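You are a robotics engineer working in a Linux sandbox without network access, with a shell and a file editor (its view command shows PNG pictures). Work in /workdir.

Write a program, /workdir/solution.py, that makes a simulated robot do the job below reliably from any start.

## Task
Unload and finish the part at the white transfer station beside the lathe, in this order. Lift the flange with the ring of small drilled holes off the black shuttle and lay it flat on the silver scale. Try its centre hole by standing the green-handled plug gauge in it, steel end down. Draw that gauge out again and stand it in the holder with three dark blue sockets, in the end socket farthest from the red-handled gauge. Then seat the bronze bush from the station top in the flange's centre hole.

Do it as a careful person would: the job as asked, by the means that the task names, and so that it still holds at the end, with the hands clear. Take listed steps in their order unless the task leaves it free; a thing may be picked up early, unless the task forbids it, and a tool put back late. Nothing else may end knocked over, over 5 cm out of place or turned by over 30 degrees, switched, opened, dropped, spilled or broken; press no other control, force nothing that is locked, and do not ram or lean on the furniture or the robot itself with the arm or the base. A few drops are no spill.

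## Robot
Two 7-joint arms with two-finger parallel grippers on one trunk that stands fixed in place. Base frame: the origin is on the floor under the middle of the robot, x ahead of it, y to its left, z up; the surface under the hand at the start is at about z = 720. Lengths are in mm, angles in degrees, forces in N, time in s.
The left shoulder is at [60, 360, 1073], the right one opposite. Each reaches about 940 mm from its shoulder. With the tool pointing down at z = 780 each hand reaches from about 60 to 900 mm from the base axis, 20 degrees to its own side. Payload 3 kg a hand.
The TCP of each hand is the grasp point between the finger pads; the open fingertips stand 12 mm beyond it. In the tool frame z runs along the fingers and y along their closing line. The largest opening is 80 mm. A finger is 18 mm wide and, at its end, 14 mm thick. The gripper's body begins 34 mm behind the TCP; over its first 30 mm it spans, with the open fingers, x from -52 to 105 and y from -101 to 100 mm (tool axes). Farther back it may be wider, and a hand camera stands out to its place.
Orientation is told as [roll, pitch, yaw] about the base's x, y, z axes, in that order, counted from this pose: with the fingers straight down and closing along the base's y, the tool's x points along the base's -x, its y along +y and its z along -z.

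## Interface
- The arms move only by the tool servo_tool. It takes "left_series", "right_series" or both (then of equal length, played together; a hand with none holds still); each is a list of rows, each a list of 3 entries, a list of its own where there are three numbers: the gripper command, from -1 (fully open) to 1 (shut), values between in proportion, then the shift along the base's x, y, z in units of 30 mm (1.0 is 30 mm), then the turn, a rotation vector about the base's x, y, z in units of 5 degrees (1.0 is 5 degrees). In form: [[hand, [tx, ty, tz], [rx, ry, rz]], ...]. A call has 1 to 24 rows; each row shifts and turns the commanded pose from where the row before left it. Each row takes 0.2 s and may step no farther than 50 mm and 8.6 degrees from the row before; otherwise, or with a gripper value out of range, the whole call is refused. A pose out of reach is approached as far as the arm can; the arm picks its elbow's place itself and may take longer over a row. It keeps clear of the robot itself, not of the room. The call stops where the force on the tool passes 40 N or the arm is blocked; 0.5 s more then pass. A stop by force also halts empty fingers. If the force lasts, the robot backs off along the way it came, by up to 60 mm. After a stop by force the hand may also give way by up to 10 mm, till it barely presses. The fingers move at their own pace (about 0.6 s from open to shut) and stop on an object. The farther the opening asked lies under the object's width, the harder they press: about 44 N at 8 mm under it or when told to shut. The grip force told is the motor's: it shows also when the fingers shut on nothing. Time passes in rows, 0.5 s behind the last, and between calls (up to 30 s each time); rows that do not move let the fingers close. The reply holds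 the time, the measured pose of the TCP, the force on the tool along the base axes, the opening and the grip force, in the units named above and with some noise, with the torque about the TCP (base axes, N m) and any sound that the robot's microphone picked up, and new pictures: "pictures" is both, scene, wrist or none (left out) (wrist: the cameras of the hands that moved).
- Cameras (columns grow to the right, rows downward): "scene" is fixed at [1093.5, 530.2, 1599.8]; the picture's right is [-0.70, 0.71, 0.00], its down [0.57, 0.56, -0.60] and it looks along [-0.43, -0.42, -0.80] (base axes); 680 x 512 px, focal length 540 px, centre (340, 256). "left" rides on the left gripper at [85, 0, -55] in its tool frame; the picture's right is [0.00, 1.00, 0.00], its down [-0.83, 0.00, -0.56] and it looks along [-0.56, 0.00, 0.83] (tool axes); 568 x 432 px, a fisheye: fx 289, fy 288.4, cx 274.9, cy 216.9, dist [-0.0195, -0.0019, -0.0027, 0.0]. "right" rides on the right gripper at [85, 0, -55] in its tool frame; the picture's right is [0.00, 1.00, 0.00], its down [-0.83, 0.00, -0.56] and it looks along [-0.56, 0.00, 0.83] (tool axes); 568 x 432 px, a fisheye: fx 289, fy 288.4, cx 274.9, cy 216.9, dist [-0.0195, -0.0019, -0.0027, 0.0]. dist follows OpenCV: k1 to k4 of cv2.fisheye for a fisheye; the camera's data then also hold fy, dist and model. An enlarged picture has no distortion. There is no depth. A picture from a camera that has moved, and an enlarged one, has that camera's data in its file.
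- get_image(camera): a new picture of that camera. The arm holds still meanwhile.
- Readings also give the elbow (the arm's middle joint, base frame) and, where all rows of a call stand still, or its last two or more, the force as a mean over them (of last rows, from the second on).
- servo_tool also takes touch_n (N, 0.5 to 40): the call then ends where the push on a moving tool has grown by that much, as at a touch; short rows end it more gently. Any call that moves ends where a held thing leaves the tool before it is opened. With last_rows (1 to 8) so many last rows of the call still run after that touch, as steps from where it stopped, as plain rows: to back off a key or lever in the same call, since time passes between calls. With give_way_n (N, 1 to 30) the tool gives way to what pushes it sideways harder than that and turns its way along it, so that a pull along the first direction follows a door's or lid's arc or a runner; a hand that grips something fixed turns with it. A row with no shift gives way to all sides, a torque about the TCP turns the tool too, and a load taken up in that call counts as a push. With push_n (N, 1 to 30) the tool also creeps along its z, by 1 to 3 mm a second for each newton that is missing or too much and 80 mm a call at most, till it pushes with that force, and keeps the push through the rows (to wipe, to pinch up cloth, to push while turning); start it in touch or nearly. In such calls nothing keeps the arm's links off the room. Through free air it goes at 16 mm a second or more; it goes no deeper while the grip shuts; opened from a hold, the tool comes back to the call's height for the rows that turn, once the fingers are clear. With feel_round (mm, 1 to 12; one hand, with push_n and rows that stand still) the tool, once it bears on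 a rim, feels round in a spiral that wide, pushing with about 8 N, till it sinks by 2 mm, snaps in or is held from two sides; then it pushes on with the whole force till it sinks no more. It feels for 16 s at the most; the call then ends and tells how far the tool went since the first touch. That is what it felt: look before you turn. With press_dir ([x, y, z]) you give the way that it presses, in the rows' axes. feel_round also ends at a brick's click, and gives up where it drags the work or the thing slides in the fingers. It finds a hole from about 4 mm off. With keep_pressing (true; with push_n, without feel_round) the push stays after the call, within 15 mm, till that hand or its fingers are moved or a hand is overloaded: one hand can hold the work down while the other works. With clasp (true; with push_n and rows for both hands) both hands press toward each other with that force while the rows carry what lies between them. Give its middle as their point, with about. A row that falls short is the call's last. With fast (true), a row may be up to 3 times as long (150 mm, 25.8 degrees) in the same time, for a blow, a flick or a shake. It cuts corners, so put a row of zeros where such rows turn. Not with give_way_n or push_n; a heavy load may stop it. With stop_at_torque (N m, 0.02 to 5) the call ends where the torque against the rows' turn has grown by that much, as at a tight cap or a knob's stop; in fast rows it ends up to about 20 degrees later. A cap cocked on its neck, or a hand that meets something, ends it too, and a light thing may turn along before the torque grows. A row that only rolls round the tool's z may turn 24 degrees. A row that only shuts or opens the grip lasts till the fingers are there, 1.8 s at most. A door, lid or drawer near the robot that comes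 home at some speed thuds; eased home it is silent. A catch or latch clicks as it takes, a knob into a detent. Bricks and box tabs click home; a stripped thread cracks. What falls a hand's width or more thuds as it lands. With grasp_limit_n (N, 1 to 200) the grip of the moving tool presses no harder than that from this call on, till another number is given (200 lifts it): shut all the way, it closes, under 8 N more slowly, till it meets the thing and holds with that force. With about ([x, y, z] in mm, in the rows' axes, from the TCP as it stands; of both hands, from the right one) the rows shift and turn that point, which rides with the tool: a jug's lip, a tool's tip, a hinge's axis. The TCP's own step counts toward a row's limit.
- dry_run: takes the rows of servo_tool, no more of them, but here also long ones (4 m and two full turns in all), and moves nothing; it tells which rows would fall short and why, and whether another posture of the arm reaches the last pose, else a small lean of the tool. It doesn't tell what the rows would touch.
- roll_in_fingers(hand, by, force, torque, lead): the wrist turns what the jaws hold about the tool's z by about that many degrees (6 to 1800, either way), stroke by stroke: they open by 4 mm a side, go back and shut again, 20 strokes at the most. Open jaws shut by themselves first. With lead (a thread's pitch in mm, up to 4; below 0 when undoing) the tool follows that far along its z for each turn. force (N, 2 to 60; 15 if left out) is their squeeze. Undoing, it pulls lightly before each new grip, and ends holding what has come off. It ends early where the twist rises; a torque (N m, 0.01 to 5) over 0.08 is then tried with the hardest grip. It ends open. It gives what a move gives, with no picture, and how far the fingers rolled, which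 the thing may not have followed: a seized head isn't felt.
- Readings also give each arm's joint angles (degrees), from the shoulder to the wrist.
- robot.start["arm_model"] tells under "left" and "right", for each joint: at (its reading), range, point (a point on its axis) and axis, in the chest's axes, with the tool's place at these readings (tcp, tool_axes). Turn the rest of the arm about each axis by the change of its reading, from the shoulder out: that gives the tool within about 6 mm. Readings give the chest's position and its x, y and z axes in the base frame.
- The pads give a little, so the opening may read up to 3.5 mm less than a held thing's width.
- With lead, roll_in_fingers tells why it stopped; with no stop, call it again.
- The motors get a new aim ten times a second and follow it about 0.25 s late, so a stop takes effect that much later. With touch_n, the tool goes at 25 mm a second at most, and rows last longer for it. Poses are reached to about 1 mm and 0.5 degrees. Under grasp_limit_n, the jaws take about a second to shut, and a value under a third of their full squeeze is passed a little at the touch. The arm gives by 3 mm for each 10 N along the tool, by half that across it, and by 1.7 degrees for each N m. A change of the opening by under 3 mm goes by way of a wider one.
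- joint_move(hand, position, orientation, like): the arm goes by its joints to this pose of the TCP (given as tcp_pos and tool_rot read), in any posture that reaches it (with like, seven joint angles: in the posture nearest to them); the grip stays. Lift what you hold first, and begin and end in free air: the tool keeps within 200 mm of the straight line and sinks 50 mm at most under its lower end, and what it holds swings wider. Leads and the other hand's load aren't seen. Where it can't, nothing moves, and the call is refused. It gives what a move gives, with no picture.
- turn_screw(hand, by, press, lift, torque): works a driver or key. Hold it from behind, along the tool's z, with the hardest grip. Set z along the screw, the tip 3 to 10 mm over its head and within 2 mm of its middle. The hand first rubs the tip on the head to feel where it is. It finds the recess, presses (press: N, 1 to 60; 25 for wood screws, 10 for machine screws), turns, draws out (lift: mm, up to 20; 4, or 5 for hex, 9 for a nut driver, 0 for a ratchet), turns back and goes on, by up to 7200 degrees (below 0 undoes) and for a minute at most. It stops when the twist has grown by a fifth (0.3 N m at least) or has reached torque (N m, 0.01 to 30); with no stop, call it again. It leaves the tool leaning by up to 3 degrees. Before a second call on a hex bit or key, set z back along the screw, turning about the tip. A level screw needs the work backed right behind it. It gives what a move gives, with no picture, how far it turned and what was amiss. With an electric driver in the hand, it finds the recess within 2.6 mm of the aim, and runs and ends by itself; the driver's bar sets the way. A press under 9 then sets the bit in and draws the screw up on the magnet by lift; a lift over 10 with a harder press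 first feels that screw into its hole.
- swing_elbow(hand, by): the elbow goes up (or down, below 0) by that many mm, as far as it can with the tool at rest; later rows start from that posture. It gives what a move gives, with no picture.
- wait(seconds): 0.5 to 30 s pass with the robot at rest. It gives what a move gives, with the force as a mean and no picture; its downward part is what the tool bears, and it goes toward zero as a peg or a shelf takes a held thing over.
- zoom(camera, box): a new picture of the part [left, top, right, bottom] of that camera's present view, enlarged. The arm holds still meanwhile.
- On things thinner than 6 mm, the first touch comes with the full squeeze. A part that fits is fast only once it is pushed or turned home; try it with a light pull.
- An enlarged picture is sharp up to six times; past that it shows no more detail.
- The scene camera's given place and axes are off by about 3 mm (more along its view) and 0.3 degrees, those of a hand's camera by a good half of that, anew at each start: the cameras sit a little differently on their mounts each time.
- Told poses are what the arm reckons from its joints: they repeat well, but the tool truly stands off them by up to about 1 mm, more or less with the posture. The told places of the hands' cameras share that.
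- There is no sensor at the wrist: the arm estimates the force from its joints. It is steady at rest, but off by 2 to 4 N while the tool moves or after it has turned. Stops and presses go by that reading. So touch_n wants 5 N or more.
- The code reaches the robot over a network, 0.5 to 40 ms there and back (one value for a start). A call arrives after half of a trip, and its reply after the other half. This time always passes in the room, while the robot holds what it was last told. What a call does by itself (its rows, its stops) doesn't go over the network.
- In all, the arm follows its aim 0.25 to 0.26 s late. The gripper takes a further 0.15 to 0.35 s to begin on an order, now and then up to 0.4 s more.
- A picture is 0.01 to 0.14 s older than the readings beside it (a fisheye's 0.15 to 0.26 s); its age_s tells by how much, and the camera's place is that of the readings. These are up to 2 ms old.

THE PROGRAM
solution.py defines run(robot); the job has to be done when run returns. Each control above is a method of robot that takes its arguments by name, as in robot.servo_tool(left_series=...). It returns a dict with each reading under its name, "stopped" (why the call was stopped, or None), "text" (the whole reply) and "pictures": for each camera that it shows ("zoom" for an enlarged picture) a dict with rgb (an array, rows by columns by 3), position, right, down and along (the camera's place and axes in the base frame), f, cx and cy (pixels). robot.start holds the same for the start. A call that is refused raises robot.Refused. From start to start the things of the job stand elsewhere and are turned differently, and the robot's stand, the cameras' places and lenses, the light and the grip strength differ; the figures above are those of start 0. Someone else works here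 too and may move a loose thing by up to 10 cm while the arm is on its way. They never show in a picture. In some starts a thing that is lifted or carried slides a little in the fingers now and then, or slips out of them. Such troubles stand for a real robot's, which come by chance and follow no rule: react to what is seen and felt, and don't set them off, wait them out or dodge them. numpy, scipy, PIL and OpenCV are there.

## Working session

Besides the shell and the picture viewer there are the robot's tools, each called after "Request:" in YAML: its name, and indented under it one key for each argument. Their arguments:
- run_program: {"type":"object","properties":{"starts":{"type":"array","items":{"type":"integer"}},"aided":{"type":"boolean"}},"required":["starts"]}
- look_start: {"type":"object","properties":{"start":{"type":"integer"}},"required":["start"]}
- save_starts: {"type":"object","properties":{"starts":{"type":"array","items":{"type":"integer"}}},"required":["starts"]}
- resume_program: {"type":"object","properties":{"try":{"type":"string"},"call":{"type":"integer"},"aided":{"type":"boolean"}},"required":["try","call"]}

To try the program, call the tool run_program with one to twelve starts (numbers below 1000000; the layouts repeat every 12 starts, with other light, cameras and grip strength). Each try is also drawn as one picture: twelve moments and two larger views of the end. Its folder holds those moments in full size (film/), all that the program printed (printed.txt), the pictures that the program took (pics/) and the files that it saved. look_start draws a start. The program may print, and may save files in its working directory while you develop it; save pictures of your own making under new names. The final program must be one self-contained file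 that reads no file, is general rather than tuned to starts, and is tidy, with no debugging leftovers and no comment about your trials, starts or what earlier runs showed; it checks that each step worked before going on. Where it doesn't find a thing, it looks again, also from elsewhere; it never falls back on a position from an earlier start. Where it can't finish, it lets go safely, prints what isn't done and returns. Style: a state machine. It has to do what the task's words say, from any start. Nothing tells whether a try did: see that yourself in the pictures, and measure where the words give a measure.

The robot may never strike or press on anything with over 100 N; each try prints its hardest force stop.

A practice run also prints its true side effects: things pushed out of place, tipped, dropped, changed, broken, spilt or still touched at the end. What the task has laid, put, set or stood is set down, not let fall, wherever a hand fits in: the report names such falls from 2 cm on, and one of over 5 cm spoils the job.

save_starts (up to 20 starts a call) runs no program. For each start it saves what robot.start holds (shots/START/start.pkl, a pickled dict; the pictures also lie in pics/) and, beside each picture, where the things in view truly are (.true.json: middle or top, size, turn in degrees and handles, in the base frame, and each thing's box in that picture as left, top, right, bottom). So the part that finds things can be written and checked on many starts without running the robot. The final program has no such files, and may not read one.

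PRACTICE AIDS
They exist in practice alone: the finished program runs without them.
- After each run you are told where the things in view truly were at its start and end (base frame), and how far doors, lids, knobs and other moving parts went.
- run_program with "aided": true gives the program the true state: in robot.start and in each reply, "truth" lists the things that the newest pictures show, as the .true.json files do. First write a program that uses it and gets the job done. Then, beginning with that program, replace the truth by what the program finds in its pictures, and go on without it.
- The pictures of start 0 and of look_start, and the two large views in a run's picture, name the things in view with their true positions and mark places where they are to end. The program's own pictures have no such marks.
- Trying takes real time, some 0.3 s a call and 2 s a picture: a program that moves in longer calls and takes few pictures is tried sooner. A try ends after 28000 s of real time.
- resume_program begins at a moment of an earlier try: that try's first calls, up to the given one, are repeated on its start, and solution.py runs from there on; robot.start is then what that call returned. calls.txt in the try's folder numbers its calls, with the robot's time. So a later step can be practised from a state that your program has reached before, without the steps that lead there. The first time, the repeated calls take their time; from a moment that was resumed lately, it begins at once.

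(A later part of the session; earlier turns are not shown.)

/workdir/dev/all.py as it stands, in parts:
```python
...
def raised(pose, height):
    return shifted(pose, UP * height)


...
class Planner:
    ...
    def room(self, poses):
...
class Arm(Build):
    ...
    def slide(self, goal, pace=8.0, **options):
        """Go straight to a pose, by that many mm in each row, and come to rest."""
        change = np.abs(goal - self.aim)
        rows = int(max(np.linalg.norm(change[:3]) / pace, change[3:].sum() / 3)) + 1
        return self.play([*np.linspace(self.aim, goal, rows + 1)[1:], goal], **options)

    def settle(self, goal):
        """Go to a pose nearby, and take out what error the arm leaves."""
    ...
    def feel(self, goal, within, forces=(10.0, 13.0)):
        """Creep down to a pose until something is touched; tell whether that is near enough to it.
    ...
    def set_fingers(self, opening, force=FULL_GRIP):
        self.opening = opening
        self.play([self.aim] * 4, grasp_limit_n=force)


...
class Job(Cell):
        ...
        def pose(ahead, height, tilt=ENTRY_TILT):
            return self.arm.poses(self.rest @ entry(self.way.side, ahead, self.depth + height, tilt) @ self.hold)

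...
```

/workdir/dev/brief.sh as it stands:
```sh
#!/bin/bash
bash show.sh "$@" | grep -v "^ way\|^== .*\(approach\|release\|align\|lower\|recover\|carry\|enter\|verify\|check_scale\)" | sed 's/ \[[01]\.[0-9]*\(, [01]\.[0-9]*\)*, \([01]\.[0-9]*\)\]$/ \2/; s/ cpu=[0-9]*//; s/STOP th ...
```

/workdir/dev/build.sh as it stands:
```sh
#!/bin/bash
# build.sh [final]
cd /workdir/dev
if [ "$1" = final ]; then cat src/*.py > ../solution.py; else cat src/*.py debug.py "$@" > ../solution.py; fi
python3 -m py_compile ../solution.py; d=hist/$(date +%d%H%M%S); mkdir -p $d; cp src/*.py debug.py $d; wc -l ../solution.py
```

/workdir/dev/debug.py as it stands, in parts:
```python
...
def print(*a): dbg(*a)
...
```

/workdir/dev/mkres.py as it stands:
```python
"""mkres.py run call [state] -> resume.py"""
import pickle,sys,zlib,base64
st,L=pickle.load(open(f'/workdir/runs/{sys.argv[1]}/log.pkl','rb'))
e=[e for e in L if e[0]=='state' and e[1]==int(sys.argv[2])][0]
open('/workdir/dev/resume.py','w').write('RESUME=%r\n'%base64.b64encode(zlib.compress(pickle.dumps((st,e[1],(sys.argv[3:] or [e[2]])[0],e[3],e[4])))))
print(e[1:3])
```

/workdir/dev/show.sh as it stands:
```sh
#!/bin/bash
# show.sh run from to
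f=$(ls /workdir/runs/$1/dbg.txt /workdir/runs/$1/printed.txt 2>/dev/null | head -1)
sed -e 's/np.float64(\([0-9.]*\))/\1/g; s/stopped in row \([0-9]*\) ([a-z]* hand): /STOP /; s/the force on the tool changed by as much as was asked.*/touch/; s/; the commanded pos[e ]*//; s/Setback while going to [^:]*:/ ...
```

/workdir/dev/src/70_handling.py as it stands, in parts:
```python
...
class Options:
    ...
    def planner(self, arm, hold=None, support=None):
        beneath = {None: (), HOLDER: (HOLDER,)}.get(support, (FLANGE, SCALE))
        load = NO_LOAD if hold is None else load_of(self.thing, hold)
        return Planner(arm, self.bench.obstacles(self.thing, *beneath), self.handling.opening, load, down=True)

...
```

```bash
cd /workdir/dev; cat > x4.py <<'E'
def EXPERIMENT(j):
    spy=j.robot; arm=j.arms[1]; j.arm=arm
    def T(tag):
        spy.get_image(camera='right'); t=spy.T['bronze bush']; builtins.print(tag,t['centre'],t['tilt'],'z',arm.pose[2],'w',arm.width); return t
    for k in range(7):
        c=spy.T['bronze bush']['centre']
        g=np.array([c[0],c[1],737,0,0,20.])
        assert j.planner(arm).room(raised(g,45)[None])[0]>3
        arm.settle(raised(g,45)); arm.feel(g,4); arm.set_fingers(0.0); tr=[]
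        for z in [14,28,42,55]+[55]*6:
            s=arm.slide(raised(g,z),pace=5); tr.append((arm.width,spy.last['right_gripper_force']))
            if s: break
        builtins.print(tr); t=T('up')
        if arm.width<20:
            if t['tilt']>5: break
            arm.set_fingers(52); continue
        arm.slide(raised(g,8)); arm.feel(raised(g,-2),4); arm.set_fingers(52); arm.slide(raised(g,45)); spy.get_image(camera='right')
E
python3 mkres.py 020_start59 188 && bash build.sh resume.py x4.py; bash brief.sh 020_start51 | grep -A60 "Done: lay the fl"
```

```text
(188, 'grip')
2118 ../solution.py
Done: lay the flange on the scale.
== #46 t=87 locate [G -> flange] left at [792.8 107.8 975.5 0.2 -0.1 -6.2] w 79.9
 review #49: G [357.4 22.8 777.5] tilt 0.0 err [1.4 -0.2 0.5] tt 0 g1.1
 inspect #52 G [357.4 22.3 777.5] tilt 0.0 err [1.4 -0.7 0.5] tt 0 [0.97]
== #52 t=98 grip [G -> flange] left at [357.8 23.1 857.1 0.1 20.1 -14.6] w 43.9
 #56 left 10.0 [357.4 22.4 811.9 0.2 20.1 -14.6] F [0.3 -1.6 -0.3] w 43.9 
== #57 t=107 lift [G -> flange] left at [357.4 22.4 812. 0.1 20.1 -14.6] w 17.0
 hold #61 [-0.1 0.1 92. -0. 20. -0. ] G [357. 22.5 832.2] tilt 0.2 err [1. -0.5 0.2] tt 0 0.85
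 #62 left [680.3 71.1 890.5 -0.3 19.8 -133.4] F [-3.5 2.5 7.7] w 0.0 OUT 
SETBACK the G is not in the fingers.
== #63 t=119 locate [G -> flange] left at [680.2 70.3 890.4 -0.3 19.7 -133.4] w 44.2
 review #66: G [715.2 6.8 733.3] tilt 91.8 err [1.2 -2.2 0.3] tt 95 g1.1
 inspect #72 G [718.5 7. 730.6] tilt 94.3 err [4.5 -2. -2.4] tt 95 0.66
== #72 t=149 grip [G -> flange] left at [682.9 31. 784.8 -0.2 0. -25.2] w 44.2
 #75 left 10.0 [687.5 32.6 737.5 -0.2 0. -24.7] F [-0.1 -0.4 2.5] w 44.2 
 TRUTH moved green plug gauge [714.0, 9.0, 733.0] -> [719.0, 18.0, 733.0] tilt 95
== #76 t=159 lift [G -> flange] left at [687.5 32.6 737.9 -0.2 0. -24.7] w 29.2
 hold #82 [-4.5 -0. 16.6 -180. -85. 180. ] G [723.9 15.3 784.2] tilt 95.1 err [4.9 -1.7 -2.8] tt 95 0.0
 hold #89 [-4.5 -0. 16.6 -180. -85. 180. ] G [723.6 15.6 796. ] tilt 95.1 err [4.6 -1.4 -3. ] tt 95 0.0
 hold #96 [-8.1 -0.6 11.7 -3.4 -88.2 3.4] G [710. 83.8 788.8] tilt 87.2 err [5. 9.8 -1.2] tt 94 0.63
SETBACK the G has slid, or its resting place has moved.
 hold #103 [-8.2 -0.5 11.7 -3.4 -88.2 3.4] G [703.2 79.3 788. ] tilt 88.6 err [5.2 10.3 -2. ] tt 95 0.61
 hold #108 [-8.4 -0.2 11.7 -3.4 -88.2 3.4] G [690. 96.3 787.3] tilt 94.0 err [5. 9.3 -2.7] tt 100 0.62
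 #112 left 10 [667.4 57.5 737.9 0.3 4.9 60.2] F [-0.4 -0.4 2.8] w 29.2 
 review #115: G [685.1 89.9 731.7] tilt 95.0 err [1.1 1.9 -1.3] tt 95 g0.4
== #115 t=229 locate [G -> flange] left at [667.6 57.3 781.4 0.2 5.6 60.2] w 44.2
 inspect #120 G [685.9 89.7 732.1] tilt 94.4 err [1.9 1.7 -0.9] tt 95 [0.92]
== #120 t=241 grip [G -> flange] left at [697.7 113.6 781.6 0.1 -25.1 45.3] w 44.2
 #125 left 10.0 [699.5 113.2 743.2 0.1 -25.1 45.3] F [0. -0.5 0.1] w 44.2 STOP touch
 #126 left 13.0 [699.5 112.9 743.1 0.5 -25.1 45.2] F [0.5 0. 0.3] w 44.2 STOP touch
SETBACK the fingers met something before they were round the G.
== #128 t=255 locate [G -> flange] left at [699.7 112.6 788.1 0.4 -25.2 45.2] w 44.2
 inspect #134 G [685.5 87.3 733.7] tilt 97.4 err [1.5 -0.7 0.7] tt 95 0.93
== #134 t=267 grip [G -> flange] left at [700.4 113.1 781.6 0. 29.9 -134.4] w 44.2
 #139 left 10.0 [698.9 112.1 743.3 -0.1 29.9 -134.4] F [0.9 0.9 0.2] w 44.2 STOP touch
 #140 left 13.0 [699.4 111.9 743.1 -0.4 30. -134.5] F [-0.5 0.2 -0.6] w 44.2 STOP touch
SETBACK the fingers met something before they were round the G.
== #142 t=280 locate [G -> flange] left at [699.5 112. 767.9 -0.3 30. -134.5] w 44.2
 inspect #147 G [684.1 85.6 731.8] tilt 95.5 err [0.1 -2.4 -1.2] tt 95 [0.93]
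== #147 t=289 grip [G -> flange] left at [698.6 110.7 782.6 0.2 15.1 -134.4] w 44.2
 #150 left 10.0 [697.7 109. 742.4 0.1 15.1 -134.4] F [-1.2 -0.6 1. ] w 44.2 STOP touch
 #151 left 13.0 [697.6 108.5 742.1 -0.4 15. -135. ] F [-0.1 1.6 0.2] w 44.5 STOP touch
SETBACK the fingers met something before they were round the G.
== #153 t=300 locate [G -> flange] left at [698.4 108.8 766.5 -0.3 15.1 -135. ] w 44.2
 inspect #158 G [685.1 86.8 731.4] tilt 95.3 err [1.1 -1.2 -1.6] tt 95 [0.93]
== #158 t=311 grip [G -> flange] left at [697.8 109.9 781.6 0.3 42.3 -119.6] w 44.2
 #161 left 10.0 [700. 109. 751.5 0.3 41.4 -119.9] F [1.2 -0.6 3.5] w 44.2 STOP touch
 #162 left 13.0 [698.9 109.5 750.5 0.4 41.2 -119.6] F [1.4 -1.1 2.5] w 44.2 STOP touch
SETBACK the fingers met something before they were round the G.
== #164 t=321 locate [G -> flange] left at [699.3 110.5 769.8 -0.1 42.3 -120. ] w 44.2
 inspect #169 G [686.8 91.1 733.8] tilt 97.6 err [0.8 0.1 0.8] tt 95 0.96
== #169 t=331 grip [G -> flange] left at [699.1 111.9 780.7 -0.6 43.3 -135.1] w 44.2
 #174 left 10.0 [700.4 113. 750.7 0.2 41.3 -134.8] F [-0.3 2. 1.9] w 44.2 STOP touch
 #175 left 13.0 [701.1 113.9 750.5 0.4 41.2 -134.4] F [-0.3 -3.5 1.2] w 44.2 STOP touch
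SETBACK the fingers met something before they were round the G.
== #177 t=345 locate [G -> flange] left at [700.5 115. 780. -0.1 42.6 -134.3] w 44.2
 inspect #183 G [687.7 93.5 734.4] tilt 95.3 err [-1.3 -0.5 1.4] tt 95 [0.87]
== #183 t=357 grip [G -> flange] left at [700.3 115.1 781.8 -0.9 -13.7 45. ] w 44.2
 #187 left 10.0 [701.6 116.8 742.4 0.1 -14.9 45.8] F [-0.4 -0.8 6.5] w 44.5 
 TRUTH moved green plug gauge [689.0, 94.0, 733.0] -> [683.0, 98.0, 733.0] tilt 95
== #189 t=366 swing_up [G -> flange] left at [702. 116.7 744.2 0. -14.9 45.8] w 16.7
```

Request:
resume_program:
  try: "020_start59"
  call: 188
  aided: true

```text
start 59: the program ran to its end; ended at 332 s after 0 calls; force stops 0; side effects: none; picture: runs/021_start59/film.png
truly, at the start (base frame, mm): drilled flange middle [840.0, 149.0, 798.0], turned -90.0 degrees; parts scale middle [798.0, -116.0, 729.0], turned -76.0 degrees; green plug gauge middle [357.0, 186.0, 777.0], turned -169.0 degrees; drilled flange bore top [840.0, 145.0, 783.0], turned -34.0 degrees; left gauge socket top [360.0, 111.0, 728.0], turned -90.0 degrees; bronze bush middle [437.0, -166.0, 734.0], turned -159.0 degrees; parts scale tare button middle [727.0, -190.0, 739.0], slid to -0.0 (shut 0.0, open 2.0); socket middle [340.0, 335.0, 734.0], turned -90.0 degrees; red plug gauge middle [360.0, -6.0, 785.0], turned -90.0 degrees
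truly, at the end (base frame, mm): drilled flange middle [796.0, -114.0, 754.0], turned -132.0 degrees; parts scale middle [798.0, -116.0, 729.0], turned -76.0 degrees; green plug gauge middle [360.0, 111.0, 785.0], turned -160.0 degrees; drilled flange bore top [796.0, -114.0, 738.0], turned -77.0 degrees; left gauge socket top [360.0, 111.0, 728.0], turned -90.0 degrees; bronze bush middle [549.0, -9.0, 734.0], turned -39.0 degrees; red plug gauge middle [360.0, -6.0, 785.0], turned -90.0 degrees; gauge holder middle [360.0, 53.0, 736.0], turned -90.0 degrees; parts scale tare button middle [727.0, -190.0, 739.0], slid to -0.0 (shut 0.0, open 2.0); shuttle middle [840.0, 150.0, 757.0], slid to 0.0 (shut 0.0, open 340.0); shuttle valve middle [259.0, 140.0, 560.0], turned to -40.0 degrees (shut -40.0, open 40.0); socket middle [340.0, 335.0, 734.0], turned -90.0 degrees; station air cock middle [259.0, 235.0, 560.0], turned to 90.0 degrees (shut 0.0, open 90.0)
truly, parts that move: parts scale tare button slides from 0 (shut) to 2 (open) mm: -0 at the start, -0 to -0 on the way, -0 at the end; shuttle slides from 0 (shut) to 340 (open) mm: 0 at the start, 0 to 0 on the way, 0 at the end; shuttle valve turns from -40 (shut) to 40 (open) degrees: -40 at the start, -40 to -40 on the way, -40 at the end; station air cock turns from 0 (shut) to 90 (open) degrees: 90 at the start, 90 to 90 on the way, 90 at the end
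Traceback (most recent call last):
  File "solution.py", line 2094, in run
    if EXPERIMENT: EXPERIMENT(JOB)
                   ~~~~~~~~~~^^^^^
  File "solution.py", line 2109, in EXPERIMENT
    assert j.planner(arm).room(raised(g,45)[None])[0]>3
           ^^^^^^^^^^^^^^^^^^^^^^^^^^^^^^^^^^^^^^^^^^^^
AssertionError

cpu 1 {} []
```

```bash
cd /workdir/dev && wc -l src/* && cat src/70_handling*
```

```text
  176 src/10_geometry.py
  254 src/20_vision.py
  157 src/30_models.py
  283 src/40_bench.py
  192 src/50_planning.py
  117 src/60_robot.py
  275 src/70_handling.py
  534 src/80_job.py
 1988 total
# ---------------------------------------------------------------- how things are taken and put

# A step takes a thing to a support, where it sinks by that depth.
Step = namedtuple("Step", "thing support depth words")
LAY_FLANGE, TRY_BORE, STOW_GAUGE, SEAT_BUSH = STEPS = (
    Step(FLANGE, SCALE, 0.0, "lay the flange on the scale"),
    Step(GAUGE, FLANGE, BORE_MOUTH, "stand the green gauge in the flange's centre hole"),
    Step(GAUGE, HOLDER, SOCKET_TOP - SOCKET_FLOOR, "stand the green gauge in the holder"),
    Step(BUSH, FLANGE, COLLAR_SEAT, "seat the bush in the flange"),
)

# A hold is the tool's frame in the thing's frame; the fingers close along the thing's y.
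Handling = namedtuple("Handling", [
    "opening",      # of the fingers, to take the thing
    "widths",       # between which the fingers read when they hold it
    "load",         # the thing as spheres
    "holds",        # the usual holds, with their costs
    "makeshifts",   # holds for where there is no room for those
    "heights",      # between which a hold is still good for the job
    "pitches",      # likewise
    "leans",        # at which the thing may be let go at a stopover
    "grips",        # for when it has fallen
])

# A grip is at a height along a fallen thing, with the fingers up to so far askew.
# A makeshift grip only serves to bring the thing into the open.
Grip = namedtuple("Grip", "height skew makeshift")


def pitched_holds(height, costs):
    return [(frame_of([0, 0, height, 0, pitch, 0]), cost) for pitch, cost in costs.items()]


def wreath(radius, z, count, size):
    return np.c_[ring(radius, z, count=count)[:, :3], np.full(count, size)]


HANDLING = {
    # One finger goes into the centre hole and the other over the rim.
    FLANGE: Handling(
        opening=FULL_OPENING, widths=(70.0, 79.0),
        load=np.vstack([wreath(83, 29, 24, 8), wreath(55, 34, 8, 14), wreath(22, 11, 8, 11)]),
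        holds=[(frame_of([0, side * 51.5, 21, 0, 0, 0]), 0) for side in (-1, 1)], makeshifts=[],
        heights=(0, 50), pitches=(-45, 45), leans=(0,), grips=[]),
    GAUGE: Handling(
        opening=44.0, widths=(11.0, 33.0),
        load=np.vstack([balls(16, [0], [0], [14, 26]), balls(10, [0], [0], range(46, 107, 15))]),
        holds=pitched_holds(92, {20: 0, 10: 3, 28: 3, 0: 8, 36: 10, 50: 25, -20: 25}),
        makeshifts=pitched_holds(108, {20: 0, 0: 5, 40: 10, -28: 20, 55: 25}),
        heights=(70, 112), pitches=(-30, 58), leans=(0, 94),
        grips=[Grip(101, 30, False), Grip(85, 30, False), Grip(105, 45, True), Grip(78, 45, True),
               Grip(52, 30, True), Grip(17, 15, True)]),
    # The bush is safest with the pads under its collar.  If upside down, it is first laid on its side.
    BUSH: Handling(
        opening=52.0, widths=(22.0, 46.0), load=balls(16, [0], [0], [14]),
        holds=pitched_holds(17, {10: 0, 0: 1, 20: 3, -12: 6, -20: 10, 28: 16}),
        makeshifts=pitched_holds(30, {10: 0, 20: 0, -12: 5, -23: 8, 35: 10, 48: 20, -35: 20}),
        heights=(13, 38), pitches=(-24, 38), leans=(0, 11, 22, 85, 100, 113, 180),
        grips=[Grip(26, 15, False), Grip(14, 90, True)]),
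}
HOVER, LIFT = 45.0, 55.0
SPINS = spin(np.arange(0.0, 360.0, 10.0))
ENTRY_TILT = 11.0
# Where the bush stands, counted from its seat, while the fingers shift up to this height of it.
LEDGE, COLLAR_HOLD = frame([27, 0, COLLAR_SEAT]), 28.0

# A way tells which arm takes the thing in which pose, how it then holds it, and in which pose it
# puts it on which support (None for a stopover on the station top), tilting it to which side.
Way = namedtuple("Way", "cost arm pick hold put support side", defaults=[np.inf] + [None] * 6)


def cheapest(ways):
    return min(ways, key=lambda way: way.cost, default=Way())


def resting_place(way):
    """Where the thing comes to rest when it is let go."""
    place = frame_of(way.put) @ np.linalg.inv(way.hold)
    return place if slant(axis_of(place)) > 40 else frame(origin_of(place))


def tightness(room):
    return np.where(room < LEAST_ROOM, np.inf, (30.0 - room).clip(0) ** 2 / 20)


def has_fallen(name, place):
    return name != FLANGE and slant(axis_of(place)) > 12


def grip_shift(name, hold):
    """How far the fingers must shift up a thing before it can go into the bore."""
    height = origin_of(hold)[2]
    return COLLAR_HOLD - height if name == BUSH and height < COLLAR_HOLD - 3 else 0.0


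def load_of(name, hold):
    load = HANDLING[name].load
    return np.c_[carry_points(np.linalg.inv(hold), load[:, :3]), load[:, 3]]


def leaned(name, angle):
    """The frame of a thing that touches the ground leaning about its y."""
    place = frame(np.zeros(3), turn([0, angle, 0]))
    return frame(-UP * carry_points(place, MODELS[name].hull)[:, 2].min()) @ place if angle else place


def lined_up(axis, point, height, tool):
    """The hold on a fallen thing; it turns about the gripped point to line up with the fingers."""
    across = tool[:3, 1]
    if abs(axis @ across) > 0.71:
        axis, across = across * np.sign(axis @ across), unit(np.cross(UP, across))
    else:
        axis = unit(axis - (axis @ across) * across)
    return np.linalg.inv(frame(point - height * axis, np.c_[np.cross(across, axis), across, axis])) @ tool


def entry(side, ahead, height, tilt):
    """A plug's frame, counted from its seat, as it leans over its low edge to one side along y."""
    return (frame([0, side * ahead, height])
            @ turned_about([0, side * PLUG_RADIUS, 0], turn([-side * tilt, 0, 0])))


def scale_margin(points):
    """How far a hub at these points of the scale's frame is from the edge and from the tare key."""
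    edge_gap = np.min(SCALE_HALF - np.abs(points[..., :2]), axis=-1)
    return np.minimum(edge_gap, apart(points, TARE_KEY) - 25) - HUB_RADIUS


def seat_of(step, places):
    """Where the step's thing belongs."""
    if step.support == SCALE:
        return places[SCALE] @ frame(UP * SCALE_TOP)
    if step.support == FLANGE:
        return places[FLANGE] @ frame(UP * (BORE_MOUTH - step.depth))
    ends = sockets(places[HOLDER])[::2]
    return ends[apart(origin_of(ends), origin_of(places[RED_GAUGE])).argmax()]


class Options:
    """The ways to take a step's thing and to put it down, as things stand.

    The first arm is preferred, and poses near those that have failed are not.
    """

    def __init__(self, bench, step, arms, failed):
        self.bench, self.step, self.arms, self.failed = bench, step, arms, failed
        self.thing, self.handling = step.thing, HANDLING[step.thing]

    def planner(self, arm, hold=None, support=None):
        beneath = {None: (), HOLDER: (HOLDER,)}.get(support, (FLANGE, SCALE))
        load = NO_LOAD if hold is None else load_of(self.thing, hold)
        return Planner(arm, self.bench.obstacles(self.thing, *beneath), self.handling.opening, load, down=True)

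    def best_pose(self, planner, frames, costs, holds, yaw):
        """Choose one of a thing's frames, with room for all the holds; give the first hold's pose there."""
        tools = frames @ holds[0]
        poses = planner.build.poses(tools)
        costs = (costs + 0.02 * np.abs(poses[:, 5] - yaw) + 25 * np.abs(tools[:, 2, 1])
                 + sum(20 * (planner.length(poses, pose) < 20) for pose in self.failed)
                 + np.where(slant(-axis_of(tools)) > 70, np.inf, 0))
        bound = costs + tightness(planner.build.posture(poses).slack)
        live = np.argsort(bound)[:min(500, np.isfinite(bound).sum())]
        live = live[planner.room(poses[live]) >= LEAST_ROOM] if len(live) else live
        if not len(live):
            return None, np.inf
        poses = poses[live]
        passes = [raised(poses, height) for height in (0.0, LIFT / 2, LIFT)]
        passes += [planner.build.poses(frames[live] @ hold) for hold in holds[1:]]
        room = np.min([planner.room(each) for each in passes], axis=0)
        roofed = np.min([planner.room(raised(poses, height)) for height in (90, 130)], axis=0) < 0
        totals = costs[live] + tightness(room) + 6 * roofed
        return poses[totals.argmin()], totals.min()

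    def upright_picks(self, arm, place, holds):
        for hold, cost in holds:
            pose, cost = self.best_pose(self.planner(arm), place @ SPINS, cost, [hold], arm.aim[5])
            yield Way(cost, arm, pose, hold)

    def fallen_picks(self, arm, place, grip):
        axis = axis_of(place)
        if slant(axis) > 160:
            grip = grip._replace(height=6.0, skew=90)
        point = origin_of(place) + grip.height * axis
        swings = self.thing == GAUGE and not grip.makeshift
        rises, asides, rolls, skews, flips = combinations(
            (4.5, 7.5) if self.thing == GAUGE else (0, 3.5, 7), (0, -5, 5) if grip.makeshift else (0,),
            (0, -16, 16) if grip.makeshift else (0,), range(-grip.skew, grip.skew + 1, 15), (0, 180)).T
        yaws = bearing(axis) + flips + skews
        points = point + np.outer(rises, UP) + asides[:, None] * heading(yaws + 90)
        costs = rises + np.abs(asides) + (slant(axis) < 160) * wrap(skews, 90) ** 2 / 30
        planner = self.planner(arm)
        for pitch in (0, 15, -15, 30, -25, 42):
            tools = frame_of(np.c_[points, rolls, np.full(len(yaws), pitch), yaws])
            pose, cost = self.best_pose(planner, tools, costs + 0.3 * abs(pitch), [np.eye(4)], arm.aim[5])
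            if cost < (np.inf if grip.makeshift else 60):
                yield Way(cost, arm, pose, lined_up(UP if swings else axis, point, grip.height, frame_of(pose)))

    def picks(self, place, makeshift=False):
        """The ways to take the thing, the best first."""
        picks = []
        for rank, arm in enumerate(self.arms):
            ways = self.upright_picks(arm, place, self.handling.makeshifts if makeshift else self.handling.holds)
            if has_fallen(self.thing, place):
                ways = [way for grip in self.handling.grips if grip.makeshift == makeshift
                        for way in self.fallen_picks(arm, place, grip)]
            picks += [way._replace(cost=way.cost + 4 * rank) for way in ways if way.cost < np.inf]
        return sorted(picks, key=lambda way: way.cost)

    def to_support(self, way):
        step, hold = self.step, way.hold
        _, _, height, _, pitch, _ = pose_of(hold)
        if (axis_of(hold)[2] > 0 or height != np.clip(height, *self.handling.heights)
                or pitch != np.clip(pitch, *self.handling.pitches)):
            return
        points = np.zeros((1, 3))
        if step.support == SCALE:
            points = lattice(range(-60, 61, 6), range(-84, 85, 6))
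            points = points[scale_margin(points) > -10]
        frames = (seat_of(step, self.bench.places) @ frame(points)[:, None] @ SPINS).reshape(-1, 4, 4)
        costs = np.repeat(2 * apart(points, (0, 0)) - 3 * scale_margin(points).clip(max=0), len(SPINS))
        planner = self.planner(way.arm, hold, step.support)
        shift = grip_shift(self.thing, hold)
        for side in (-1, 1) if step.support == FLANGE else (0,):
            holds = [frame(UP * shift) @ hold]
            if side:
                holds.append(entry(side, 4, step.depth - 3, ENTRY_TILT) @ holds[0])
            if shift:
                holds.append(LEDGE @ hold)
            pose, cost = self.best_pose(planner, frames, costs, holds, way.pick[5])
            if cost < np.inf:
                yield way._replace(cost=way.cost + cost, put=raised(pose, -shift), support=step.support, side=side)

    def to_spot(self, way, spot):
        planner = self.planner(way.arm, way.hold)
        for lean, sense in itertools.product(self.handling.leans, (1, -1)):
            hold = leaned(self.thing, sense * lean) @ way.hold
            pose, cost = self.best_pose(planner, spot @ SPINS, 1.5 * lean, [hold], way.pick[5])
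            if cost < np.inf:
                return way._replace(cost=way.cost + cost, put=pose, support=None, side=0)
        return Way()

    def direct(self, picks):
        return cheapest(way for pick in picks for way in self.to_support(pick))

    def stopovers(self, picks):
        """Ways to places on the open part of the station top, the roomiest first."""
        grid = lattice(range(-440, 101, 30), range(-335, -109, 25))
        points = carry_points(self.bench.station, grid)
        room = np.min([grid[:, 1] - STATION_Y[0],
                       *(solid.distance(points + UP * height)
                         for solid in self.bench.solids(self.thing) for height in (5, 45))], axis=0)
        order = np.argsort(0.02 * apart(points, picks[0].pick) - room.clip(max=70))
        for spot in frame(points[order[room[order] > 28]][:30]):
            way = cheapest(self.to_spot(pick, spot) for pick in picks)
            if way.cost < np.inf:
                yield way, spot

    def best_way(self, picks):
        """Straight to the support if that can be done, else to a place from which it can."""
        way = self.direct(picks)
        if way.cost < np.inf or not picks:
            return way
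        ways = (way._replace(cost=way.cost + self.onward_cost(way, spot)) for way, spot in self.stopovers(picks[:14]))
        return cheapest(itertools.islice((way for way in ways if way.cost < np.inf), 4))

    def onward_cost(self, way, spot):
        rest = resting_place(way)
        cost = cheapest(self.picks(rest)).cost if has_fallen(self.thing, rest) else 0.0
        return cost + self.direct(self.picks(spot)).cost if cost < np.inf else cost

    def way_from(self, place):
        way = self.best_way(self.picks(place))
        return way if way.cost < np.inf else self.best_way(self.picks(place, makeshift=True))
```

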